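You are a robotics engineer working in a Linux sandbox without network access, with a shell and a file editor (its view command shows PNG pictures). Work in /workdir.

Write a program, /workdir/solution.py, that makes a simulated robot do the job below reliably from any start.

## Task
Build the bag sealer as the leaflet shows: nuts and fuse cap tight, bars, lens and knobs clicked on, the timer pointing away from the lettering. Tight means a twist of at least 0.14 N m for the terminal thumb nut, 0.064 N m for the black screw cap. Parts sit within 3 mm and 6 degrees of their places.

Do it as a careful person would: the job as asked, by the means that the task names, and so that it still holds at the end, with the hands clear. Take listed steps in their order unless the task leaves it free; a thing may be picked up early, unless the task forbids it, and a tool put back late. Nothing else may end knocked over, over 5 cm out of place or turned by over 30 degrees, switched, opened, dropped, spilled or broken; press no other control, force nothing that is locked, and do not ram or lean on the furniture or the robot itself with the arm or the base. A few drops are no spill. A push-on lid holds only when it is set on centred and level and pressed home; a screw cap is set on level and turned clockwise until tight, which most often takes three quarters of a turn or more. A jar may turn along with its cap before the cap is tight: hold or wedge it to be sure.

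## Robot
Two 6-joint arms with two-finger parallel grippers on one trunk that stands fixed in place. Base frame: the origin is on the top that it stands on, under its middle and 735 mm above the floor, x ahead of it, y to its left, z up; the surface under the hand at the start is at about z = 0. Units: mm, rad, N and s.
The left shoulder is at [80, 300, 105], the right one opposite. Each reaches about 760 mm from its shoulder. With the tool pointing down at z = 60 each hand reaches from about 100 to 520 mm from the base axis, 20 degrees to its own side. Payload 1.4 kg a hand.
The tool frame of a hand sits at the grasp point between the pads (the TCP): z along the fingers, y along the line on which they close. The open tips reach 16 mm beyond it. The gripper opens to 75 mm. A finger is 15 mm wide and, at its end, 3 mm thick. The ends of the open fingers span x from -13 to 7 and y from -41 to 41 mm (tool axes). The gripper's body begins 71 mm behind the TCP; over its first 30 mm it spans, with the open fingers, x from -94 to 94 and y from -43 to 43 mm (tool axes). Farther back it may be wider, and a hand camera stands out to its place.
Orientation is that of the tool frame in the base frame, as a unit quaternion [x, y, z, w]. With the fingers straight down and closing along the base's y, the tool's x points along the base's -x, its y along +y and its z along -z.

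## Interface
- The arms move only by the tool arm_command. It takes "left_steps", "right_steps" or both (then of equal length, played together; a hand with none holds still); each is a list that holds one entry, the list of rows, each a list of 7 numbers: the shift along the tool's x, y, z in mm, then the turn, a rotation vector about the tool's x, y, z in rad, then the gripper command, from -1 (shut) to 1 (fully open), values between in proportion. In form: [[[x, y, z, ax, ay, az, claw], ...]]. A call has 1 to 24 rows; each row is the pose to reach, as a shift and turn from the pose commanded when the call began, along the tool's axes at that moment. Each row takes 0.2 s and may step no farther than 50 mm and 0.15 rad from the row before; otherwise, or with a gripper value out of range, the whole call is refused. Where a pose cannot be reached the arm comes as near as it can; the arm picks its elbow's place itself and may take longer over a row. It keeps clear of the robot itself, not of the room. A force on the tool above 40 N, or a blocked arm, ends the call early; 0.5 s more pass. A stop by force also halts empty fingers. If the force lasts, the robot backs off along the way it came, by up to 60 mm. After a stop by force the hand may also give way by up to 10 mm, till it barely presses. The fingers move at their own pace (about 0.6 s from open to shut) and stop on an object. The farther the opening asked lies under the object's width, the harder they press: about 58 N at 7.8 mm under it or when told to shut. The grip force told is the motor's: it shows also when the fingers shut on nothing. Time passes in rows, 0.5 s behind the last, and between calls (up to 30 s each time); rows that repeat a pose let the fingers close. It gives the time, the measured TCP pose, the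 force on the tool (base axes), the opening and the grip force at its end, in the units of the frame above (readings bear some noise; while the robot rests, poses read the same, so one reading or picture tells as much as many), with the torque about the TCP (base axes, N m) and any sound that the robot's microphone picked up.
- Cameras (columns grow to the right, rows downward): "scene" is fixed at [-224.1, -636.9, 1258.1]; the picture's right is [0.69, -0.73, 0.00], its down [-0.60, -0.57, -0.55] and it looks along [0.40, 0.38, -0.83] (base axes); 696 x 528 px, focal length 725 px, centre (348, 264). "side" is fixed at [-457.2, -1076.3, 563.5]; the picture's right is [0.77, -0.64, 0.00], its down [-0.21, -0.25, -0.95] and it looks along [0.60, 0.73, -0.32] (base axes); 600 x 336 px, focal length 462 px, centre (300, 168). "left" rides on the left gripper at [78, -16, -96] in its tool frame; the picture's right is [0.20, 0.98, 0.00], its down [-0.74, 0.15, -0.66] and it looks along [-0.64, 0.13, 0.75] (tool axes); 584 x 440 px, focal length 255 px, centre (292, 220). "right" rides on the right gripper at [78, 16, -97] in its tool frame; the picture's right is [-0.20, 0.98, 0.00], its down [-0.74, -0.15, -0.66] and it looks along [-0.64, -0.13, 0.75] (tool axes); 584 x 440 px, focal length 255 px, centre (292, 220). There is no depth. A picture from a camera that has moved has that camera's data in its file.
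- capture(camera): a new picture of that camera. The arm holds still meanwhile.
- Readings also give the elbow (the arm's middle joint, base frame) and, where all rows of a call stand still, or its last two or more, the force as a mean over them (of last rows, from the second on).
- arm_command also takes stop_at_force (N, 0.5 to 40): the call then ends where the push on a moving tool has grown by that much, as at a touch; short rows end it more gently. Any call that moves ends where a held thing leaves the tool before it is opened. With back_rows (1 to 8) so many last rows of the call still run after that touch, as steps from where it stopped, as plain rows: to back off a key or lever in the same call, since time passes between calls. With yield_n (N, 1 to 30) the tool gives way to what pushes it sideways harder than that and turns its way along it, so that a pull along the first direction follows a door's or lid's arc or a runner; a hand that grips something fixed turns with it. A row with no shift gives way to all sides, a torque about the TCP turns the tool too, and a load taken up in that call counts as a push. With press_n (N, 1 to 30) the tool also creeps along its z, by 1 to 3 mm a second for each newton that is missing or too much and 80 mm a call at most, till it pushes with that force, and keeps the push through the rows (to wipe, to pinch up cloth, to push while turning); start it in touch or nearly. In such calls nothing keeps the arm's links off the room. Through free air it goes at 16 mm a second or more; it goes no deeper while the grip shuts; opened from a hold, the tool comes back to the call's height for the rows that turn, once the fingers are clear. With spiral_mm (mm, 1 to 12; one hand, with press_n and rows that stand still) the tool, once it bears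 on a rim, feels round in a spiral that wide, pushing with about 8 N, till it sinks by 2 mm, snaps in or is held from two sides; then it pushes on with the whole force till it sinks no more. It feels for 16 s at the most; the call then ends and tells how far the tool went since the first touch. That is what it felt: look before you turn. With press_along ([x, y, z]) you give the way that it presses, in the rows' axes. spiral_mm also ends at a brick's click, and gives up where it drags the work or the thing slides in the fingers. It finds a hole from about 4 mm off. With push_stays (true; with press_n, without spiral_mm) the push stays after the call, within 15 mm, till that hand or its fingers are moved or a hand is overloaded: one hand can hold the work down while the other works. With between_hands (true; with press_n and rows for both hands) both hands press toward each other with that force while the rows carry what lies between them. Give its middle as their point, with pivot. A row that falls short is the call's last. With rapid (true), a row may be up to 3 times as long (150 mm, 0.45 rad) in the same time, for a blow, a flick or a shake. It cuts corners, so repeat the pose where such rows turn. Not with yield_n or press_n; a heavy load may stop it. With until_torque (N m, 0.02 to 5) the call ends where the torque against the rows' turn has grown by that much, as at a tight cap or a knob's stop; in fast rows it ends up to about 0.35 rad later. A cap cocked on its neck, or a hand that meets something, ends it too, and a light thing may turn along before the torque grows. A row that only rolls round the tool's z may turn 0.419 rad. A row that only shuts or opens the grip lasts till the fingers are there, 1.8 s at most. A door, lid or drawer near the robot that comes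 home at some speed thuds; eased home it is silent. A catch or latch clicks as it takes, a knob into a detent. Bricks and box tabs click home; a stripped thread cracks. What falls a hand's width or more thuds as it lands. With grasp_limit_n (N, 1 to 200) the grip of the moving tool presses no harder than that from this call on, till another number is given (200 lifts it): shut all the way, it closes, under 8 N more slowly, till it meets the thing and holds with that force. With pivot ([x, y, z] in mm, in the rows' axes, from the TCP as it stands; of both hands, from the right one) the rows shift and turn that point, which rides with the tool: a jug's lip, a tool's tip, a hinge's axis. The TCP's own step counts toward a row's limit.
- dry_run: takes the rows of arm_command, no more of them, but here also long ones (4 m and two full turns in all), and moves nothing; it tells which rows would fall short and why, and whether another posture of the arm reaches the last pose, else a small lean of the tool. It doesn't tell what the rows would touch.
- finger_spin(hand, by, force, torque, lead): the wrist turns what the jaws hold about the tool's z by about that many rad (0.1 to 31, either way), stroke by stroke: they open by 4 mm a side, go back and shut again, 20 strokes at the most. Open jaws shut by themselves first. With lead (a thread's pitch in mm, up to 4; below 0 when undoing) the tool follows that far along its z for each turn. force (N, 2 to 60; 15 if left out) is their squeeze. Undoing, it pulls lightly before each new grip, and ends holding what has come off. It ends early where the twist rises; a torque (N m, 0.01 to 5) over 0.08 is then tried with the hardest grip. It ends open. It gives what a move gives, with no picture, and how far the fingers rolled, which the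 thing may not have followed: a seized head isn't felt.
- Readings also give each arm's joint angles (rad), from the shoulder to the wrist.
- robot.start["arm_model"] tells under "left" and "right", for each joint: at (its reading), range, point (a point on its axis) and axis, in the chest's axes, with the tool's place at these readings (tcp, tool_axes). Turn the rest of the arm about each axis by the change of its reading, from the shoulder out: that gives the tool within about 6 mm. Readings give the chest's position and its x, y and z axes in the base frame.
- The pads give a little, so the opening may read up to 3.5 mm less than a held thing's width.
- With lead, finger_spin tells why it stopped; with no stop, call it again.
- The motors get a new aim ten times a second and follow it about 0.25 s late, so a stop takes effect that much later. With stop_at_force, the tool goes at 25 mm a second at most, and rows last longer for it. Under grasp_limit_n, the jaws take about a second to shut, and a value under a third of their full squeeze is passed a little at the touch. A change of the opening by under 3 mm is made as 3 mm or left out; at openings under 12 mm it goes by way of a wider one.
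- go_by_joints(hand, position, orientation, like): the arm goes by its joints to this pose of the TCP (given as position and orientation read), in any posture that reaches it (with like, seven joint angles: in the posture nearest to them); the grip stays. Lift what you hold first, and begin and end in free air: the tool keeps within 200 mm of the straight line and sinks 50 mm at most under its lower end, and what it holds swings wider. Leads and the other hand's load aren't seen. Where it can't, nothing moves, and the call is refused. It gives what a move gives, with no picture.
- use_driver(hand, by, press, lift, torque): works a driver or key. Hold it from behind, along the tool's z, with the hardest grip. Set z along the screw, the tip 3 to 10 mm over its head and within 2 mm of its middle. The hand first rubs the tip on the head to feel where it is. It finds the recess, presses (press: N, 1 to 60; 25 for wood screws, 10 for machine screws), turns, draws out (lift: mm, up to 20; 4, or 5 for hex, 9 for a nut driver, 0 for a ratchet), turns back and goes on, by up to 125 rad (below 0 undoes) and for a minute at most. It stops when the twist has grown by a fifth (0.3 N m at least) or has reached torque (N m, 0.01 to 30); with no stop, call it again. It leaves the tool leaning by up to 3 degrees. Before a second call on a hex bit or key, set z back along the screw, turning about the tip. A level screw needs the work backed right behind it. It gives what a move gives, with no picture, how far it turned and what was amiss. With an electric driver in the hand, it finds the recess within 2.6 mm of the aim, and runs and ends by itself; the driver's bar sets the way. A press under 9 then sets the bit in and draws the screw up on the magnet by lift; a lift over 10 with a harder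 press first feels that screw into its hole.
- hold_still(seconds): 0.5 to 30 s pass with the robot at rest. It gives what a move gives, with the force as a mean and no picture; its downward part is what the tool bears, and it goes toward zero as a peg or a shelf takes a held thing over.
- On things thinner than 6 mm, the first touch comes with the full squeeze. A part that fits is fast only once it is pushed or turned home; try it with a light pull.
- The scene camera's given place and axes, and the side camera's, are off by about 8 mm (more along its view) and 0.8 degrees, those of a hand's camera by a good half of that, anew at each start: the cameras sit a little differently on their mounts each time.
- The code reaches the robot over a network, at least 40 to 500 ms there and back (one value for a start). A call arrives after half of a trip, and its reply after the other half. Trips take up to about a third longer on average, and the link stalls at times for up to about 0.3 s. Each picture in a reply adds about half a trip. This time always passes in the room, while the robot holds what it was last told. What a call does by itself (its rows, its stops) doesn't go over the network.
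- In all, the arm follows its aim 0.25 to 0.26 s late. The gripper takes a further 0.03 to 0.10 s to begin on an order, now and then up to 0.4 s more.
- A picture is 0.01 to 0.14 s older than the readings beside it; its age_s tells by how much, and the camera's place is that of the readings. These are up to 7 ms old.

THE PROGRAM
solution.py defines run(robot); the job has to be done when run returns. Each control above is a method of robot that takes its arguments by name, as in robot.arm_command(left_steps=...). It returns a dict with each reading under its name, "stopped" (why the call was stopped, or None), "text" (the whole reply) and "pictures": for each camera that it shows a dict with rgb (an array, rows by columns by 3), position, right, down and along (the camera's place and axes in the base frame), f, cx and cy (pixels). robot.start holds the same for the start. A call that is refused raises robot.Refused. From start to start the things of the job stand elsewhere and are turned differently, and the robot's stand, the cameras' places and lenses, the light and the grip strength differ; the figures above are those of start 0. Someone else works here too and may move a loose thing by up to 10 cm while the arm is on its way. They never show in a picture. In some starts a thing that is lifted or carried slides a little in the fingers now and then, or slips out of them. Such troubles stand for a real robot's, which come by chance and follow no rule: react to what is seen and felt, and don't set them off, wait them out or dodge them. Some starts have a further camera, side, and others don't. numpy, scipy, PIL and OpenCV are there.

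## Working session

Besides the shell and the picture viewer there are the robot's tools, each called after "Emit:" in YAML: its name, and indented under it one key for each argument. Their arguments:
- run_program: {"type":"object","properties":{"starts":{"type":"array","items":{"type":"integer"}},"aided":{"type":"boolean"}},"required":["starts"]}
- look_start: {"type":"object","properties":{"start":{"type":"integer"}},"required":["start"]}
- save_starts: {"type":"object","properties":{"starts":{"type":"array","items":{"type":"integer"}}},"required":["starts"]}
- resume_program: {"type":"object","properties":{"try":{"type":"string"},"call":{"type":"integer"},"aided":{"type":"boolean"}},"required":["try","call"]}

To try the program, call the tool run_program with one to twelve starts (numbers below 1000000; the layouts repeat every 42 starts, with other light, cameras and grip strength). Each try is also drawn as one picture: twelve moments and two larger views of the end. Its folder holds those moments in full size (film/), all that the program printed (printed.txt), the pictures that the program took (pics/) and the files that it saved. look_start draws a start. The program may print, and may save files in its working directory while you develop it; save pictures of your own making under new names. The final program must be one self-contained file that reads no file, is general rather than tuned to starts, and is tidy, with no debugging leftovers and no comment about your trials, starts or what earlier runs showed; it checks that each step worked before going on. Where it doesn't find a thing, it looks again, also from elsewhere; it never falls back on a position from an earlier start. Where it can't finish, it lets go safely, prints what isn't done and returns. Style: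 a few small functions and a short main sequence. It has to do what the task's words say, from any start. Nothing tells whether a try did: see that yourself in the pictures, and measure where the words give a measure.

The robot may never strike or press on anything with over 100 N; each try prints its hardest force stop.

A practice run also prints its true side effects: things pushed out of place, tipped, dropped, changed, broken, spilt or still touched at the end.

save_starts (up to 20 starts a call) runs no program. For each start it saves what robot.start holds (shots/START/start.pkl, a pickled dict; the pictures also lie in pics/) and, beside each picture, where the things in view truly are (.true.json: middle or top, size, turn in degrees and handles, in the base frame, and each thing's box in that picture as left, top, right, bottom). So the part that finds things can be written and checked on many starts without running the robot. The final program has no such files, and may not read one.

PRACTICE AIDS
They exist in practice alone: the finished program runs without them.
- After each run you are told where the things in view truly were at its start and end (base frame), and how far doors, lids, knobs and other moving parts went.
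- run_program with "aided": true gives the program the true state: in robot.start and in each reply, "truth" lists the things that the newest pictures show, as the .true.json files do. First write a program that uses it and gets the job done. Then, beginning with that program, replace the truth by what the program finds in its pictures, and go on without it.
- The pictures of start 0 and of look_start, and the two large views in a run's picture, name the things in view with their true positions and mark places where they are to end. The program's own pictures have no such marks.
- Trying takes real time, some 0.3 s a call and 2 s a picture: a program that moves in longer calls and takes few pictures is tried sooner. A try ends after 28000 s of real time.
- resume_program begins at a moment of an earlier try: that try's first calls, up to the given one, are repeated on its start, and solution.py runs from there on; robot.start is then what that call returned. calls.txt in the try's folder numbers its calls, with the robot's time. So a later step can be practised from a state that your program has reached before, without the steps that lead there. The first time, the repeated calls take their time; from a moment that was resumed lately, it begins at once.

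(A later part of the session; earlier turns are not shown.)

```bash
cd /workdir && cat src/f_arm.py src/g_plan.py
```

```text
# ---------------------------------------------------------------- one arm

# by how many mrad each motor trails: on its own, and more for each 300 mm at which its joint bears the wrist
FRICTION = np.array([[7.5, -3.85, 2, 8.4, 13, 13], [0, 21.1, 15.2, 34, 0, 0]])
SAG = np.array([[0, 1, -2.5, 0, 0, 0], [0, -3.5, 0, 0, 0, 0]])
STIFFNESS = np.array([80, 80, 80, 10, 10, 10]) * 1000
UP = np.array([0, -1.0, 0, 0, 0, 0])


class Trouble(Exception):
    """A step did not work."""


class Arm:
    """An arm and its camera. Poses are true ones, except for read and aim, which are those of the motors."""

    def __init__(self, robot, side):
        self.robot, self.side, self.flaws = robot, side, FLAW_MEAN
        self.chain = Chain(robot.start["arm_model"][side], np.array(robot.start["chest position"]))
        self.claw, self.extra, self.sounds = 1.0, np.zeros((2, 2, 6)), ""
        self.note(robot.start)
        self.aim = self.read
        self.given = self.mount = inv(self.read) @ camera_pose(robot.start["pictures"][side])
        self.gain, self.offset = np.ones(3), np.zeros(6)
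        self.load = self.hold = self.grip = None

    def note(self, reply):
        side = self.side
        self.q = np.array(reply[side + "_joint angles"])[JOINTS]
        self.read = pose(reply[side + "_position"], Rotation.from_quat(reply[side + "_orientation"]).as_rotvec())
        self.gap, self.reply = reply[side + "_finger_gap"], reply
        self.sounds += str(reply.get("heard", ""))
        heard(self)

    def flaw(self, q):
        return flaw_slopes(self.chain, q) @ self.flaws + self.offset

    @property
    def lag(self):
        return np.linalg.lstsq(self.chain.jacobian(self.q), twist(inv(self.read) @ self.aim), rcond=None)[0]

    @property
    def geared(self):
        """The reading, less the play of the gears toward the side that each motor pulls to."""
        return moved(self.read, -self.chain.jacobian(self.q) @ (PLAY * np.tanh(self.lag / 0.004)))

    @property
    def tool(self):
        return moved(self.geared, self.flaw(self.q))

    @property
    def held(self):
        return self.tool @ self.hold

    def solve(self, poses):
        """The joint readings that truly bring the tool to these poses, and the room that the joints have left."""
        q, room = self.chain.solve(poses)
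        for _ in range(2):
            q, room = self.chain.solve(poses @ inv(moved(np.eye(4), self.flaw(q))))
        return q, room

    def joints(self, tool):
        return self.solve(tool)[0][0]

    def forward(self, q):
        return moved(self.chain.forward(q), self.flaw(q))

    def lead(self, q, way):
        """How far ahead the motors must aim for the joints to move this way against their friction."""
        _, axes, points = self.chain.links(q)
        lever = abs((np.cross(Z, points[..., 4:5, :] - points) * axes).sum(-1)) / 300
        return (way * np.maximum(FRICTION[0] + FRICTION[1] * lever, 7.5) + abs(way) * (SAG[0] + SAG[1] * lever)) / 1000

    def send(self, aims, **options):
        """Plays the aims as rows."""
        for first in range(0, len(aims), 24):
            rows = [[*map(float, twist(inv(self.aim) @ aim)), self.claw] for aim in aims[first:first + 24]]
            self.note(self.robot.arm_command(**{self.side + "_steps": [rows]}, **options))
            self.aim = aims[first:first + 24][-1]
            if self.reply["stopped"] or "out of reach" in self.reply["text"]:
                self.aim, why = self.read, self.reply["stopped"] or "out of reach"
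                self.anchor()
                raise Trouble(f"the {self.side} arm was stopped: {why}")

    def play(self, path, **options):
        """Aims at these joint angles in turn, with rows put in between where a step is too long for one."""
        rows = [self.chain.solve(self.aim)[0][0]]
        for goal in path:
            step = twist(inv(self.chain.forward(rows[-1])) @ self.chain.forward(goal))
            rows += list(np.linspace(rows[-1], goal, int(max(norm(step[:3]) / 40, norm(step[3:]) / 0.145)) + 2)[1:])
        self.send(self.chain.forward(np.array(rows[1:])), **options)

    def follow(self, path, pace=30.0):
        """Goes through the joint angles of a path, easing in and out, at pace mm a row at most."""
        for goal in path:
            start = self.chain.solve(self.aim)[0][0]
            between = self.chain.forward(np.linspace(start, goal, 21))
            steps = np.array([twist(inv(a) @ b) for a, b in zip(between, between[1:])])
            rows = int(25 * max(norm(steps[:, :3], axis=1).max() / pace, norm(steps[:, 3:], axis=1).max() / 0.14)) + 1
            share = np.arange(1, rows + 1) / rows
            share -= 0.22 * np.sin(2 * np.pi * share) / (2 * np.pi)
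            self.play(start + np.outer(share, goal - start))

    def trace(self, path):
        """Runs through joint angles that lie close together, leading each joint past its friction."""
        self.play(path + self.lead(path, np.tanh(np.gradient(path, axis=0) / 0.003)))

    def open(self, gap):
        self.claw = min(1.0, 2 * gap / 75 - 1)
        self.send([self.aim])

    def shut(self, force):
        self.claw = -1.0
        self.send([self.aim], grasp_limit_n=force)

    def raised(self, tool, height):
        """The joint angles that lift a pose: straight up where the arm can, else by the shoulder."""
        q, room = self.solve(np.array([at(0, 0, height) @ tool, tool]))
        return q[0] if room[0] > 0.06 else self.swung(tool, height)

    def swung(self, tool, height):
        return self.joints(tool) + UP * height / norm(tool[:2, 3] - self.chain.points[0, :2])

    def creep(self, goal, pace=5.0):
        """Goes a short way to these joint angles, leading each joint past its friction."""
        change = goal - self.chain.solve(self.geared)[0][0]
        change *= abs(change) > 0.002
        rows = int(max(norm(self.chain.jacobian(self.q)[:3] @ change) / pace, abs(change).max() / 0.05)) + 1
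        start = self.chain.solve(self.read)[0][0]
        ramp = start + np.outer(np.r_[1:rows + 1, rows] / rows, change)
        self.play(np.vstack([ramp + self.lead(ramp, np.sign(change)), start + change]))
        crept(self,start,change)

    def strain(self, force, torque=(0, 0, 0)):
        """How far beyond their places the motors must aim for the fingertips to exert a force and a torque."""
        force, torque = np.array([force, torque]) @ self.tool[:3, :3]
        return self.chain.jacobian(self.q).T @ np.r_[force, torque + np.cross(8 * Z, force)] / STIFFNESS

    def bear(self, strains):
        self.play(self.chain.solve(self.read)[0] + strains)

    def anchor(self):
        """Makes sure that the motors aim where they are thought to, which a stop or a press leaves in doubt."""
        with contextlib.suppress(self.robot.Refused):
            self.note(self.robot.go_by_joints(hand=self.side, position=self.aim[:3, 3].tolist(),
                                              orientation=Rotation.from_matrix(self.aim[:3, :3]).as_quat().tolist()))

    def settle(self, goal, points, tolerance, frame=np.eye(4)):
        """Brings points that ride with the tool to where they are at the goal: roughly, then with the wrist across the frame's z."""
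        self.extra[0] = 0
        for _ in range(10):
            tool, J = self.tool, self.chain.jacobian(self.q)
            miss, error = (place(goal, points) - place(tool, points)) @ frame[:3, :3], twist(inv(tool) @ goal)
            across = norm(miss[:, :2], axis=1).max()
            if across > 3.5 or abs(miss[:, 2]).max() > 2.2 or norm(error[3:]) > 0.035:
                change = np.linalg.lstsq(J, error, rcond=None)[0]
                self.nudge(change * (abs(change) > 0.003))
            elif across > tolerance:
                moves = (J[:3, 3:].T[:, None] + np.cross(J[3:, 3:].T[:, None], points)) @ tool[:3, :3].T @ frame[:3, :2]
                change = np.linalg.lstsq(np.vstack([moves.reshape(3, -1).T, np.diag([10, 10, 20])]),
                                         np.r_[miss[:, :2].ravel(), 0, 0, 0], rcond=None)[0]
                self.nudge(np.r_[0, 0, 0, change * (abs(change) > 0.0008)])
            else:
                break
        log('    settled',_,'%.1f'%across,miss[:,2],'extra',(self.extra*1000).reshape(4,6).round().astype(int).tolist() if _>7 else '')

    def nudge(self, change):
        """Turns the joints a little: by leading them past their friction, or for the least steps by a short kick."""
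        J, before, way, lag = self.chain.jacobian(self.q), self.geared, np.sign(change), self.lag
        small = abs(change) < 0.006
        kind = small.astype(int), (change > 0).astype(int), range(6)
        lead = self.lead(self.q, way) * (1 + small) + way * self.extra[kind]
        rest = np.where((change == 0) & (abs(lag) < 0.005), lag, change)
        self.bear(np.array([rest + lead + 1.5 * small * change, *[rest + ~small * lead] * 2, rest, rest]))
        short = way * (change - np.linalg.lstsq(J, twist(inv(before) @ self.geared), rcond=None)[0])
        self.extra[kind] += np.clip(np.where(small, 1.2, 0.5) * short, -0.004, 0.004)

    def look(self):
        picture = self.robot.capture(camera=self.side)["pictures"][self.side]
        view = View(picture, self.gain, self.tool @ self.mount, [(fingers(self.gap, 0.7), inv(self.mount))])
        view.arm, view.read, view.slopes = self, self.geared, flaw_slopes(self.chain, self.q)
        return view


def camera_pose(picture):
    axes = np.transpose([picture[name] for name in ("right", "down", "along")])
    return pose(picture["position"], Rotation.from_matrix(axes).as_rotvec())


# ---------------------------------------------------------------- the parts, how each may be held, and where it goes

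class Thing:
    def __init__(self, name, shape, T=None, outline=None):
        self.name, self.shape, self.T, self.outline = name, shape, T, outline or shape


@dataclass
class Grip:
    """A point of a part between the pads, the hand's pose on the part, and the part's width there."""
    contact: np.ndarray
    tool: np.ndarray
    width: float
    cost: float
    final: bool


RESTS = {"insulator": (0, 90), "strip": (0,), "bar": (0, 98), "spring": (0, 90), "fuse": (0, 90), "lever": (0,), "pin": (90,), "knob": (0, 120, 180)}
TILTS = np.arange(-180, 180, 7.5)


class Part(Thing):
    """
    seat: its place on its base. depth: how far above that it first meets the base. stop: how far above it the
    sliding ends. turns: its symmetry about z. holds: (x, z, width) of the places to grip it by; those with a
    turn of the hand added serve only to lay it down anew. twist: the torque that makes it tight.
    """

    def __init__(self, name, base, seat, depth, stop, turns, holds, squeeze, clicks=False, twist=0.0):
        super().__init__(name, SHAPES[name])
        self.base, self.seat, self.depth, self.stop = base, seat, depth, stop
        self.squeeze, self.clicks, self.twist = squeeze, clicks, twist
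        self.points = self.shape.sample(5)
        self.middle = (self.shape.points.min(0) + self.shape.points.max(0)) / 2
        self.round = np.ptp(self.shape.points[:, 0]) < 90
        self.symmetries = turn(Z, np.arange(turns) * 360 / turns)
        self.rests = RESTS.get(name, (0, 90, 180))
        self.perches = {"lever": (13, 0), "strip": (9, 0)}.get(name, (0,))
        self.steady, self.done, self.sure = False, False, 0.33 if name == "fuse" else 0.45
        self.grips = []
        spins = [0] if turns > 1 else range(0, 360, 15 if self.round else 180)
        for (k, (x, z, width, *spare)), spin, inset in itertools.product(enumerate(holds), spins, (7, 11, 13)):
            tools = at(x, 0, z) @ turn(Z, spin) @ (*spare, np.eye(4))[0] @ turn(Y, TILTS + 180) @ at(1, 0, -inset)
            cost = 0.25 * (k > 0) + 0.3 * (inset > 7) + 1.2 * (inset > 11) + len(spare)
            self.grips += [Grip(np.array([x, 0, z]), tool, width, cost, not spare) for tool in tools]

    @property
    def goal(self):
        return self.base.T @ self.seat

    def ends(self, z):
        """The points at this height that have to be in place: one for a round part, else two."""
        return np.array([(0, 0, z)] if self.round else [(-60, 0, z), (60, 0, z)])


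def parts(body):
    """The parts in the leaflet's order."""
    along = lambda z, width, *xs: [(x, z, width) for x in xs]
    lever = Part("lever", body, HINGE @ turn(Y, -9.5), 25, 0, 1, along(3.5, 25.4, 60, 40, 85), 58)
    return [Part("insulator", body, SEAL, 6.4, 0, 2, along(10.5, 14, 0, -22, 22), 30),
            Part("strip", body, SEAL @ at(0, 0, 15.7), 16.5, 8, 2, along(0.8, 6, 0, -25, 25), 15),
            *(Part("nut", body, SEAL @ at(82 * k, 0, 19.3), 12.9, 6, 24, [(0, 10, 20.7)], 30, twist=0.14) for k in SIDES),
            Part("cover", body, SEAL, 16.8, 0, 2, along(13.5, 19, 0, -20, 20), 15),
            *(Part("bar", body, SEAL @ at(0, 18.8 * k, 1.4), 9.8, 5, 2, [(0, 25, 9.4), (0, 23, 25.4, turn(Z, 90))], 58, True) for k in (1, -1)),
            Part("spring", body, SPRING_PEG, 17.7, 0, 24, [(0, 31, 17)], 15),
            Part("fuse", body, HOLDER, 19.2, 4, 24, [(0, 27, 6)], 15),
            Part("timer", body, DIAL @ at(0, 0, 1.8), 10.8, 5, 1, [(0, 11, 28)], 58, True),
            Part("lens", body, LAMP, 8.8, 3.5, 24, [(0, 7.5, 15.5)], 40, True),
            Part("cap", body, HOLDER @ at(0, 0, 5.2), 27, 6, 24, [(0, 20, 23), (0, 15, 29.7, ACROSS)], 30, twist=0.064),
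            lever,
            Part("pin", body, HINGE @ at(0, -19.6) @ ACROSS, 46, 0, 24, [(0, 11, 17.4), (0, -12, 5.4, turn(Z, 0))], 58),
            Part("knob", lever, at(262, 0, 10.5), 12, 6, 24, [(0, 26, 39)], 58, True)]


# ---------------------------------------------------------------- free room

BULK = Shape([*(box((-94, 94), (y, y + 21.5), (-101, -71), BLACK) for y in (-43, 0, 21.5)), box((-94, 100), (-55, 55), (-130, -101), BLACK),
              lathe([(30, -225), (62, -190), (62, -145)], BLACK, at(-44), 8)]).sample(14)


@functools.cache
def finger_points(gap):
    return fingers(gap).sample(3.5)


class Ground:
    """The heights of the things on the table, in cells of 1 mm."""
    corner, size = np.array([-150, -750]), np.array([950, 1550])

    def __init__(self, things):
        self.grown = {0: np.zeros(self.size, np.float32)}
        for thing in things:
            for solid in thing.shape.solids:
                ends = place(thing.T, solid.points)[:, :2] - self.corner
                (x0, y0), (x1, y1) = np.clip([ends.min(0) - 1, ends.max(0) + 2], 0, self.size).astype(int)
                a, b, c, d = np.float32(solid.planes @ inv(thing.T) @ at(*self.corner)).T[..., None, None]
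                x, y = np.ogrid[x0:x1, y0:y1]
                level = -(a * np.float32(x) + b * np.float32(y) + d) / np.where(abs(c) < 1e-4, 1e-4, c)
                upper = c.ravel() > -1e-4
                top, cells = level[upper].min(0), self.grown[0][x0:x1, y0:y1]
                np.maximum(cells, np.where(top >= level[~upper].max(0), top, 0), out=cells)

    def heights(self, points, margin):
        """The height of all that lies within the margin of each point."""
        if margin not in self.grown:
            self.grown[margin] = cv2.dilate(self.grown[0], np.ones((2 * margin + 1,) * 2, np.uint8))
        cells = np.clip(points[..., :2] - self.corner + 0.5, 0, self.size - 1).astype(int)
        return self.grown[margin][cells[..., 0], cells[..., 1]]

    def gap(self, points, margin):
        return (points[..., 2] - self.heights(points, margin)).min(-1)

    def clearance(self, tools, gap, margin, load=np.zeros((0, 3))):
        """By how much the hand and its load keep the margin at each of the poses."""
        points, bulk = np.vstack([finger_points(round(gap)), load]), max(margin, 7)
        return np.minimum(self.gap(place(tools, points), margin) - margin, self.gap(place(tools, BULK), bulk) - bulk)

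    def opening(self, tool, width):
        """The widest useful opening of the fingers round something this wide."""
        return next((width + extra for extra in (16, 12, 9) if self.clearance(tool, width + extra, 2) > -1), width + 6)


# ---------------------------------------------------------------- choosing grips and ways

def effort(arm, tools, ground, width, push=0):
    """How awkward each pose is for a hand that opens round something this wide, and pushes down; endless where it cannot."""
    lean = np.degrees(np.arccos(np.clip(-tools[..., 2, 2], -1, 1)))
    cost = (lean / 30) ** 2 + (tools[..., 2, 1] / 0.25) ** 2
    good = (lean < 62) & (abs(tools[..., 2, 1]) < 0.6)
    if good.any():
        q, room = arm.chain.solve(tools[good] @ inv(moved(np.eye(4), arm.flaw(arm.chain.zero))))
        if push:
            strain = -push * (tools[good][:, 2:3, :3] @ arm.chain.jacobian(q)[:, :3])[:, 0] / STIFFNESS
            room = np.minimum(room, arm.chain.solve(arm.chain.forward(q + strain))[1] + 0.06)
            cost[good] += (norm(strain[:, 3:], axis=1) / 0.2) ** 4
        cost[good] += (0.25 / np.maximum(room, 0.01)) ** 2
        good[good] = room > 0.09
    if good.any():
        tight = np.minimum(ground.clearance(tools[good], width, 1), ground.clearance(tools[good], width + 6, 1))
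        cost[good] += 1.5 * (ground.clearance(tools[good], width + 12, 3) < -1) + 0.7 * (tight < 1.5) + (tight < 0) * (8 - 4 * tight)
        good[good] = tight > -3
    return np.where(good, cost, np.inf)


def options(arms, part, ground, *places):
    """For each arm and grip: which of the part's symmetric poses suits best at all of the places (pose, push), and its cost."""
    tools = part.symmetries @ np.array([grip.tool for grip in part.grips])[:, None]
    widths, cost = np.array([grip.width for grip in part.grips]), np.zeros((2, *tools.shape[:2]))
    for (k, arm), (T, push), width in itertools.product(enumerate(arms), places, set(widths)):
        cost[k, widths == width] += effort(arm, T @ tools[widths == width], ground, width, push) / len(places)
    return places[0][0] @ part.symmetries[cost.argmin(2)], cost.min(2) + [grip.cost for grip in part.grips]


def resting_places(cell, part, ground):
    """Poses in which a part may be laid down for a new grip, on free and level spots all over the table."""
    tilts = [tilt for tilt in part.rests if tilt < 100 and (part.name, tilt) != ("fuse", 0)]
    yaws = lambda tilt: range(0, 360, 30) if tilt or len(part.symmetries) == 1 else range(0, 180, 180 if part.round else 30)
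    ways = [turn(Z, yaw) @ turn(X, tilt) @ pose(-part.middle) for tilt in tilts for yaw in yaws(tilt)]
    shifts = np.array(sorted(itertools.product(range(-48, 49, 12), range(-72, 73, 24), [0]), key=norm))
    for way, x, y in itertools.product(ways, (190, 290, 390), (-330, -160, 0, 160, 330)):
        spots, points = shifts + [x, y, 0], place(way, part.points)
        under, level = spots[:, None] + points * [1.3, 1.3, 0], cell.level(spots)
        free = (cell.level(under) == level[:, None]).all(1) & (ground.heights(under, 10).max(1) < level + 2)
        free &= (level < DECK) | (way[2, 2] > 0.9)
        for k in np.flatnonzero(free)[:1]:
            yield at(*spots[k, :2], level[k] - points[:, 2].min()) @ way


def plan(cell, part):
    """The first move on the cheapest way to the seat: arm, grip, the part's pose as taken and as put, and whether that is the seat."""
    ground = cell.ground(part)
    starts, taking = options(cell.arms, part, ground, (part.T, 0))
    home = (part.goal, 28) if part.clicks else (part.goal @ at(0, 0, part.stop), 0)
    ends, seating = options(cell.arms, part, ground, home, (part.goal @ at(0, 0, part.depth + 3), 0))
    onward = seating = seating + np.where([grip.final for grip in part.grips], 0, np.inf)
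    spots = [options(cell.arms, part, ground, (T, 0)) for T in resting_places(cell, part, ground)] if (taking + seating).min() > 7 else []
    if spots:
        poses, costs = map(np.array, zip(*spots))
        slants = np.arange(-5, 6) if part.name == "bar" else np.arange(-3, 4)
        putting = np.array([np.roll(costs.reshape(len(spots), 2, -1, len(TILTS)), -k, 3).reshape(costs.shape) + 3.4 * abs(k / slants[-1]) ** 3 for k in slants])
        for _ in range(3):
            via = putting + 4 + (costs + onward).min((1, 2))[:, None, None]
            onward = np.minimum(seating, via.min((0, 1)))
    k, g = np.unravel_index((taking + onward).argmin(), taking.shape)
    log('plan',part.name,cell.arms[k].side,'take %.1f on %.1f direct %.1f'%(taking[k,g],onward[k,g],(taking+seating).min()),'spots',len(spots),'contact',part.grips[g].contact,'tilt',TILTS[g%len(TILTS)],'inset %.0f'%(inv(part.grips[g].tool)@np.r_[part.grips[g].contact,1])[2])
    if not np.isfinite(taking + onward)[k, g]:
        raise Trouble(f"no hand can get the {part.name} to its place")
    if seating[k, g] <= onward[k, g]:
        return cell.arms[k], part.grips[g], starts[k, g], ends[k, g], True
    slant, spot = np.unravel_index(via[:, :, k, g].argmin(), via.shape[:2])
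    other = g - g % len(TILTS) + (g + slants[slant]) % len(TILTS)
    return cell.arms[k], part.grips[g], starts[k, g], poses[spot, k, other] @ part.grips[other].tool @ inv(part.grips[g].tool), False


def best_stroke(cell, part):
    """The arm, and the longest clockwise run of its hand's poses round a part that is to be screwed down."""
    ground, runs = cell.ground(part), []
    for arm, grip in itertools.product(cell.arms, part.grips[:2 * len(TILTS)]):
        tools = part.goal @ turn(Z, -np.arange(0, 720, 7.5)) @ grip.tool
        cost = np.tile(effort(arm, tools[:48], ground, grip.width + 6), 2)
        for good, run in itertools.groupby(range(96), key=lambda k: cost[k] < 6):
            run = list(run)[:24]
            if good:
                runs.append((len(run) - 3 * (cost[run].mean() + 5 * grip.cost), arm, grip, tools[run]))
    if not runs or len(max(runs, key=lambda run: run[0])[3]) < 4:
        raise Trouble(f"no hand can turn the {part.name}")
    return max(runs, key=lambda run: run[0])[1:]
```

```bash
cd /workdir && cat src/h_cell.py src/i_find.py
```

```text
# ---------------------------------------------------------------- the work cell

SURVEY = [(0, 340, 175, 9, 0), (0, 430, 150, 13, 0), (25, 430, 150, 13, 0), (40, 340, 175, 9, 0), (15, 340, 175, 9, 0),
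          (35, 230, 175, 5, 0), (30, 180, 165, 3, 100), (-10, 230, 175, 5, 0), (-30, 180, 165, 3, -100), (-55, 230, 175, 5, 0),
          (-70, 330, 175, 9, 0), (-45, 340, 175, 9, 0), (-30, 430, 150, 13, 0), (-15, 340, 175, 9, 0)]
PARKED = (25, 300, 175, 9, 0)


def posture(arm, outward, radius, height, pitch, roll):
    """Joint angles for a hand that is swung outward from straight ahead, mirrored for the right arm."""
    k = 1 if arm.side == "left" else -1
    T = at(*arm.chain.points[0, :2]) @ turn(Z, outward * k) @ at(radius, 0, height) @ turn(Y, -pitch) @ turn(Z, roll * k) @ DOWN
    return arm.chain.solve(T)[0][0]


class Cell:
    """The two arms and all that is known to be on the table."""

    def __init__(self, robot):
        self.arms = [Arm(robot, side) for side in ("left", "right")]
        self.body, self.rest = Thing("body", body_shape()), Thing("rest", REST)
        self.parts = parts(self.body)
        self.trays = [Thing("tray", tray_shape(colour), outline=tray_outline(colour)) for colour in (BLUE, GREY)]
        posts = [rod(55, 0, 110, BLACK, at(30, -20)), *(rod(45, 0, 300, BLACK, at(*arm.chain.points[0, :2])) for arm in self.arms)]
        self.obstacles = [Thing("posts", Shape(posts), np.eye(4))]
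        self.views = []

    def things(self, *but):
        return [thing for thing in (self.body, *self.trays, self.rest, *self.parts) if thing.T is not None and thing not in but]

    def scenery(self, *but):
        return [(thing.shape, thing.T) for thing in self.things(*but)]

    def ground(self, *but):
        return Ground(self.things(*but) + self.obstacles)

    def level(self, points):
        """The height of the table, the tray or the body's deck under each point."""
        within = lambda thing, *half: (abs(place(inv(thing.T), points)[..., :2]) < half).all(-1)
        return np.maximum(DECK * within(self.body, 175, 55), 6 * (within(self.trays[0], 103, 118) | within(self.trays[1], 103, 118)))

    def survey(self):
        """Looks over the table with each hand, and finds each camera's colour cast and place on its hand."""
        for arm in self.arms:
            arm.anchor()
            arm.open(75)
            arm.follow([posture(arm, *PARKED)])
        for arm in self.arms:
            views = []
            for stop in SURVEY:
                arm.follow([posture(arm, *stop)], 45)
                views.append(arm.look())
            arm.follow([posture(arm, *PARKED)], 45)
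            arm.gain = TABLE / np.median([tone for view in views for tone in table_tone(view.rgb)], 0)
            for view in views:
                view.rgb *= arm.gain
                view.T, view.near = arm.given, []
            arm.mount = inv(fit(fingers(75), np.eye(4), doubt((2.5, 2.9, 6), 0.4, arm.given), views[::4]).T) @ arm.given
            for view in views:
                view.near = [(fingers(75, 0.7), inv(arm.mount))]
            self.views += views
        self.place_views()

    def place_views(self):
        for view in self.views:
            view.tool = moved(view.read, view.slopes @ view.arm.flaws)
            view.T = view.tool @ view.arm.mount

    def calibrate(self, marks, blurs):
        """Finds the flaws of both arms together with the places of some large things."""
        cov = block_diag(*[np.diag(FLAW_SIZE ** 2)] * 2, *[doubt((15, 15, 0.01), (0.001, 0.001, 4))] * len(marks))
        slots = np.split(np.eye(len(cov)), np.cumsum([len(FLAW_SIZE)] * 2 + [6] * len(marks))[:-1])
        for blur in blurs:
            sights = []
            for view, (mark, slot) in itertools.product(self.views, zip(marks, slots[2:])):
                if view.pixels(place(mark.T, mark.outline.points))[1].mean() > 0.2:
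                    frame = inv(mark.T) @ view.tool
                    H = slot - adjoint(frame) @ view.slopes @ slots[self.arms.index(view.arm)]
                    sights.append(Sight(view, mark.outline, mark.T, [(m.outline, m.T) for m in marks if m is not mark], H, doubt(0.5, 0.2, frame)))
            found = align(sights, cov, 400, blur, sum((FLAW_MEAN - arm.flaws) @ slot for arm, slot in zip(self.arms, slots)))
            for arm, slot in zip(self.arms, slots):
                arm.flaws = arm.flaws + slot @ found.step
            for mark, slot in zip(marks, slots[2:]):
                mark.T = moved(mark.T, slot @ found.step)
            self.place_views()
        log('calibrated', found.support)

    def travel(self, arm, goal):
        """Goes to these joint angles, with the shoulder raised on the way as far as the things on the table ask."""
        ground, start = self.ground(), arm.chain.solve(arm.aim)[0][0]
        load = place(arm.hold, arm.load.points) if arm.load else np.zeros((0, 3))
        arm.offset = np.zeros(6)
        for margin, lifts in itertools.product((16, 6), sorted(itertools.product((0, 0.1, 0.2, 0.35, 0.5, 0.7), repeat=2), key=sum)):
            path = np.array([start, goal]) + np.outer(lifts, UP)
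            if ground.clearance(arm.forward(np.linspace(*path, 40)), arm.gap, margin, load).min() > 0:
                return arm.follow([q for q, lift in zip(path, lifts) if lift] + [goal])
        raise Trouble(f"the {arm.side} arm has no free way")

    def approach(self, arm, tool, least):
        """Goes to where the hand is safely above a pose, the other hand out of the way. Gives that height."""
        other = self.arms[arm is self.arms[0]]
        if abs(other.q - posture(other, *PARKED)).max() > 0.1:
            self.travel(other, posture(other, *PARKED))
        ground, load = self.ground(), place(arm.hold, arm.load.points) if arm.load else np.zeros((0, 3))
        height = next((h for h in range(least, 140, 10) if ground.clearance(arm.forward(arm.raised(tool, h)), arm.gap, 10, load) > 4), 140)
        self.travel(arm, arm.raised(tool, height))
        return height

    def locate(self, arm):
        """Takes a picture and corrects the hand's pose by how the body shows in it."""
        view, body, tool = arm.look(), self.body, arm.tool
        others = self.scenery(body) + ([(arm.load.shape, arm.held)] if arm.load else [])
        fits = (fit(body.shape, body.T, doubt(size, size / 3, inv(body.T) @ tool), [view], others, count=1500) for size in (1.5, 5))
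        found = next((found for found in fits if found.support > 0.35), None)
        if not found:
            snap(view,[(body.shape,body.T)],'lost')
            raise Trouble("the body is not where it was")
        change = twist(inv(tool) @ body.T @ inv(found.T) @ tool)
        log('    locate %.2f'%(found.support), change*DEG)
        arm.offset = arm.offset + change
        view.T = arm.tool @ arm.mount
        return view

    def measure(self, arm, view):
        """Finds how the part sits in the fingers, also if it has slid in them."""
        part, tool = arm.load, arm.tool
        if abs(arm.gap - arm.grip.width + 1) > 3:
            raise Trouble(f"the {part.name} is not well in the fingers")
        frame = inv(arm.taken) @ pose(place(arm.taken, arm.grip.contact))
        found, slid = (fit(part.shape, tool @ arm.taken, doubt((mm, 0.2, mm), (1, degrees, 0.7), frame), [view], self.scenery())
                       for mm, degrees in ((1, 2), (4, 10)))
        log('    measure %.2f %.2f'%(found.support,slid.support), adjoint(inv(frame))@found.step*DEG, adjoint(inv(frame))@slid.step*DEG if slid.support>found.support+.03 else '')
        if slid.support > found.support + 0.08:
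            found, arm.taken = slid, inv(tool) @ slid.T
        arm.hold = inv(tool) @ found.T
        snap(view,[(part.shape,found.T),(self.body.shape,self.body.T)],'m_'+part.name)


# ---------------------------------------------------------------- finding things

RIMS = {"cap": 9.5, "lens": 6.4, "timer": 7}
# the order of the search, and the height at which each part shows best from above; 0: by its glitter, not its colour
SEEK_AT = {"lever": 30, "insulator": 13, "strip": 13, "cover": 13, "bar": 13, "knob": 30, "pin": 13, "timer": 13,
           "cap": 13, "lens": 13, "nut": 13, "spring": 0, "fuse": 0}
CELL = 2
GRID = np.dstack(np.mgrid[40:680:CELL, -600:640:CELL]).astype(np.float32)


def grown(mask, cells):
    return cv2.dilate(mask.astype(np.uint8), np.ones((2 * cells + 1,) * 2, np.uint8)) > 0


def mosaic(views, heights, things):
    """The table from above: the mean colour in which the views show each cell at its height."""
    points = np.dstack([GRID, heights + 0 * GRID[..., 0]])
    total, weights = np.zeros(points.shape, np.float32), np.zeros(points.shape[:2], np.float32)
    for view in views:
        uv, shown = view.pixels(points)
        hidden = np.zeros(shown[2::4, 2::4].shape, bool)
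        hidden[shown[2::4, 2::4]] = view.cast(things, points[2::4, 2::4][shown[2::4, 2::4]])[0] < 0
        distance = norm(points - view.T[:3, 3], axis=2)
        weight = (shown & (distance < 520) & ~grown(hidden, 1).repeat(4, 0).repeat(4, 1)) * (300 / distance) ** 3
        total += weight[..., None] * view.colours(uv)
        weights += weight
    return np.where(weights[..., None] > 0, total / (weights[..., None] + 1e-9), TABLE).astype(np.float32)


def stencil(shape, T):
    """The colours of a shape from above, round the origin; -1 beside it."""
    reach = (abs(place(T, shape.points)[:, :2]).max(0) / CELL).astype(int) + 5
    cells = np.dstack([*np.mgrid[-reach[0]:reach[0] + 1, -reach[1]:reach[1] + 1] * CELL, np.zeros(2 * reach + 1)])
    solid = shape.cast(place(inv(T), 1e4 * Z), place(inv(T), cells.reshape(-1, 3)))[1]
    return np.where(solid >= 0, shape.colours[solid], -1).reshape(cells.shape[:2])


def matches(shape, turns, evidence, count):
    """The places at which the evidence of each colour best fits the shape from above, each with the turns that suit it."""
    scores = []
    for T in turns:
        colours = stencil(shape, T)
        ring = grown(colours >= 0, 4) & ~grown(colours >= 0, 1)
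        masks = [(colour, colours == colour) for colour in set(colours.flat) - {-1} if (colours == colour).sum() > 8]
        scores.append(np.mean([cv2.filter2D(evidence(colour), -1, mask / mask.sum() - ring / ring.sum()) for colour, mask in masks], 0))
    scores = np.array(scores)
    best = scores.max(0)
    for _ in range(count):
        i, j = np.unravel_index(best.argmax(), best.shape)
        near = scores[:, max(i - 1, 0):i + 2, max(j - 1, 0):j + 2].max((1, 2))
        yield best[i, j], [at(*GRID[i, j]) @ turns[k] for k in np.argsort(-near) if near[k] >= 0.8 * near.max()]
        best[norm(GRID - GRID[i, j], axis=2) < 20] = -1


def find_block(cell, thing, colour, length, width, height):
    """Puts a large thing where a rectangle of its colour shows."""
    evidence = likeness(mosaic(cell.views, height, cell.scenery()), colour)
    block = Shape([box((-length / 2, length / 2), (-width / 2, width / 2), (0, 1), colour)])
    score, (thing.T, *_) = next(matches(block, turn(Z, np.arange(-180, 0, 3)), lambda _: evidence, 1))
    log(thing.name,'%.2f'%score,thing.T[:2,3],'%.0f'%np.degrees(np.arctan2(thing.T[1,0],thing.T[0,0])))
    if score < 0.15:
        raise Trouble(f"the {thing.name} is not to be seen")


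def find_furniture(cell):
    """Finds the body, the trays and the leaflet, and calibrates the arms on them."""
    blue, grey = cell.trays
    find_block(cell, cell.body, TEAL, 350, 110, DECK)
    turn_right_way(cell, cell.body, doubt(12, 3))
    cell.calibrate([cell.body], (25, 6))
    for tray, colour in zip(cell.trays, (BLUE, GREY)):
        find_block(cell, tray, colour, 210, 240, 8)
    cell.calibrate([cell.body, *cell.trays], (12, 4))
    for tray in cell.trays:
        turn_right_way(cell, tray, doubt(0.5, 0.1))
    evidence = likeness(mosaic(cell.views, 2, cell.scenery()), WHITE) * (GRID[..., 0] > grey.T[0, 3] + 60)
    foot = Shape([box((0, 40), (-212, 212), (0, 1), WHITE)])
    T = next(matches(foot, turn(Z, np.arange(-20, 21, 4)), lambda _: evidence, 1))[1][0]
    found = fit(LEAFLET, T, doubt((12, 15, 0.01), (0.01, 0.5, 3)), facing(cell.views, T, cell.scenery(), 14), cell.scenery(), (0.5, 0.2), 200)
    log('leaflet %.2f'%found.support,T[:2,3],found.T[:2,3])
    next(part for part in cell.parts if part.name == "fuse").T = grey.T @ SOCKET @ at(0, 0, 6)
    cell.obstacles.append(Thing("leaflet", LEAFLET, found.T))


def turn_right_way(cell, thing, cov):
    views = facing(cell.views, at(0, 0, 110) @ thing.T, [], 6)
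    fits = [fit(thing.shape, thing.T @ turn(Z, half), cov, views, slack=(0.5, 0.2) if cov[0, 0] < 1 else (5, 2), count=1500) for half in (0, 180)]
    log('  way',thing.name,['%.3f'%f.support for f in fits])
    if fits[1].support > fits[0].support:
        thing.T = thing.T @ turn(Z, 180)


def facing(views, T, things, count):
    """The nearest views that show a place."""
    point = T[:3, 3] + 6 * Z
    views = [view for view in views if view.pixels(point)[1] and view.cast(things, point[None])[0][0] > -8]
    return sorted(views, key=lambda view: norm(view.T[:3, 3] - point))[:count]


def sparkle(view):
    """A view that shows how much fine detail there is at each pixel."""
    blue, view = np.log(view.rgb[..., 2:].repeat(3, 2) + 15), copy.copy(view)
    view.rgb = cv2.GaussianBlur(abs(blue - cv2.GaussianBlur(blue, (0, 0), 2)), (0, 0), 2)
    return view


def still_there(cell, part, views):
    """Whether the views show a part about where it was last seen."""
    views = [] if part.T is None else facing(views, part.T @ pose(part.middle), cell.scenery(part), 6)
    found = views and fit(part.shape, part.T, doubt(2, 3, pose(part.middle)), views, cell.scenery(part), (0.4, 0.15), 300)
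    if found: log('    still',part.name,'%.2f'%found.support)
    part.T = found.T if found and found.support > part.sure else None
    return part.T is not None


def seek(cell, wanted, views):
    """Finds these parts in the views. Those that don't show are left without a pose."""
    cells = np.dstack([GRID, GRID[..., 0]])
    level, body = cell.level(cells), [(cell.body.shape, cell.body.T)]
    raised = Ground([cell.body]).heights(GRID, 4) > np.maximum(level + 1, DECK - 5)
    backdrops = {WOOD: 1, TEAL: level > 6, BLACK: (GRID[..., 0] < 128) & (abs(abs(GRID[..., 1]) - 300) < 112),
                 **{colour: Ground([tray]).heights(GRID, 12) > 0 for colour, tray in zip((BLUE, GREY), cell.trays)}}
    layer = functools.cache(lambda height: mosaic(views, np.maximum(level - 6, 0) + height, body))

    @functools.cache
    def evidence(height, colour):
        if not height:
            detail = mosaic([sparkle(view) for view in views], np.maximum(level - 6, 0) + 20, body)[..., 0]
            return np.float32(np.minimum(detail / 0.15, 1) * (detail < 1) * ~raised)
        plain = [where * likeness(layer(height), tone) for tone, where in backdrops.items()]
        return np.float32((1 - np.max(plain, 0)) * likeness(layer(height), colour) * ~raised)

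    for part in sorted([part for part in wanted if not still_there(cell, part, views)], key=lambda part: list(SEEK_AT).index(part.name)):
        free, best = cell.ground(cell.body, *cell.trays).heights(GRID, 4) == 0, part.sure
        for score, poses in matches(part.shape, lying(part), lambda colour: evidence(SEEK_AT[part.name], colour) * free, 6):
            found = best_pose(cell, part, poses, views)
            log('   ',part.name,'%.2f'%score,len(poses),'%.2f'%found.support,place(found.T,part.middle),'%.0f'%angle(found.T[:3,2],Z))
            if found.support > best:
                best, part.T = found.support, found.T
            if best > part.sure + 0.15:
                break
    for part in wanted:
        if part.T is not None:
            settle_down(cell, part, facing(views, part.T @ pose(part.middle), cell.scenery(part), 6) or views[:1])
        if part.name == "lever" and cell.rest.T is None:
            cell.rest.T = part.T


def lying(part):
    """The ways in which a part may lie, about its middle."""
    tilts = part.rests + (35,) * (part.name == "nut")
    yaws = lambda tilt: range(0, 360, 30) if part.round and tilt % 180 else [0] if part.round else range(0, 360, 6)
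    return [turn(Z, yaw) @ turn(X, tilt) @ pose(-part.middle) for tilt in tilts for yaw in yaws(tilt)
            if yaw < 180 or tilt % 180 or part.name == "lever"]


def best_pose(cell, part, poses, views):
    """Of some rough poses, the one that the pictures bear out best."""
    scenery, middle = cell.scenery(), pose(part.middle)
    level = cell.level(place(poses[0], part.middle)) + part.perches[0]
    poses = [at(0, 0, level - place(T, part.points)[:, 2].min()) @ T for T in poses[:26]]
    views = facing(views, poses[0] @ middle, scenery, 6)
    if not views:
        return Fit(None, 0.0, T=poses[0])
    cov = doubt((2.5, 2.5, 2) if part.round else (8, 2.5, 2.5), (10, 10, 0.01) if part.round else (4, 1.5, 4), middle)
    fits = [fit(part.shape, T, cov, views[:4], scenery, (0.4, 0.15), 80 if part.round else 200) for T in poses]
    fits = [fit(part.shape, f.T, cov / 2, views, scenery, (0.4, 0.15), 300) for f in sorted(fits, key=lambda f: -f.support)[:3]]
    for found in fits:
        sunk = cell.level(place(found.T, part.middle)) - place(found.T, part.points)[:, 2].min()
        found.support -= 0.03 * (max(sunk - 5, 0) + (abs(angle(found.T[:3, 2], Z) - part.rests[0]) > 20))
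    return max(fits, key=lambda found: found.support)


def settle_down(cell, part, views):
    """Tells which way a part points, and lays it exactly on what is under it unless it leans."""
    turn_round(part, views)
    if part.name == "timer":
        turned = part.T @ turn(Z, np.arange(0, 360, 3))
        part.T = min(turned, key=lambda T: shade(views, T, [(0, y, 18) for y in range(4, 12)], Z))
    T, centre = laid_flat(cell, part, part.T), place(part.T, part.middle)
    free, flat = (fit(part.shape, U, doubt(*size, inv(U) @ pose(centre)), views, cell.scenery(part), (1.0, 0.3), 300)
                  for U, size in ((part.T, (1, 1)), (T, ((2, 2, 0.01), (0.01, 0.01, 1)))))
    part.steady = angle(T[2, :3], part.T[2, :3]) < 7 and norm(T[:3, 3] - part.T[:3, 3]) < 5 and flat.support > free.support - 0.05
    log('      down',part.name,part.steady,'%.1f %.1f  %.2f %.2f'%(angle(T[2, :3], part.T[2, :3]),norm(T[:3, 3] - part.T[:3, 3]),free.support,flat.support))
    part.T = flat.T if part.steady else free.T


def laid_flat(cell, part, T):
    """The nearest pose in which a part rests on what is under it."""
    if len(part.symmetries) > 2:
        T = T @ turn(Z, np.degrees(np.arctan2(T[2, 1], T[2, 0])))
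    centre = place(T, part.middle)
    ups = [np.array([np.sin(rad(tilt)), 0, np.cos(rad(tilt))])[[0, 1, 2] if part.round else [1, 0, 2]] * [1, side, 1]
           for tilt in part.rests for side in SIDES]
    up = T[:3, :3] @ max(ups, key=lambda up: up @ T[2, :3])
    T = pose(centre, unit(np.cross(up, Z)) * rad(angle(up, Z))) @ pose(-centre) @ T
    over = place(T, part.shape.points)[:, 2].min() - cell.level(centre)
    return at(0, 0, min(np.subtract(part.perches, over), key=abs)) @ T


def shade(views, T, points, normal):
    """The mean log brightness of some points of a face, over the views that it faces."""
    points, normal = place(T, points), T[:3, :3] @ normal
    weights = np.array([max(0, unit(view.T[:3, 3] - points[0]) @ normal - 0.25) / norm(view.T[:3, 3] - points[0]) ** 2 for view in views])
    return weights @ [np.log(view.colours(view.pixels(points)[0][None])[..., 0].mean() + 5) for view in views] / (weights.sum() + 1e-7)


def turn_round(part, views):
    """Turns the pose of a part with a bore end over end if the dark middle shows at the other end. True if it does so."""
    if part.name not in RIMS:
        return False
    ring = RIMS[part.name] * turn(Z, np.arange(0, 360, 30))[:, :3, 0]
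    poses = part.T, part.T @ pose(2 * part.middle) @ turn(X, 180)
    rims, middles = (np.array([shade(views, T, size * ring, -Z) for T in poses]) for size in (1, 0.35))
    dark = (rims - middles - 0.15) * (rims > 0)
    log('      bore',part.name,dark*100)
    part.T = poses[int(dark[1] > dark[0] + 0.05)]
    return part.T is poses[1]
```

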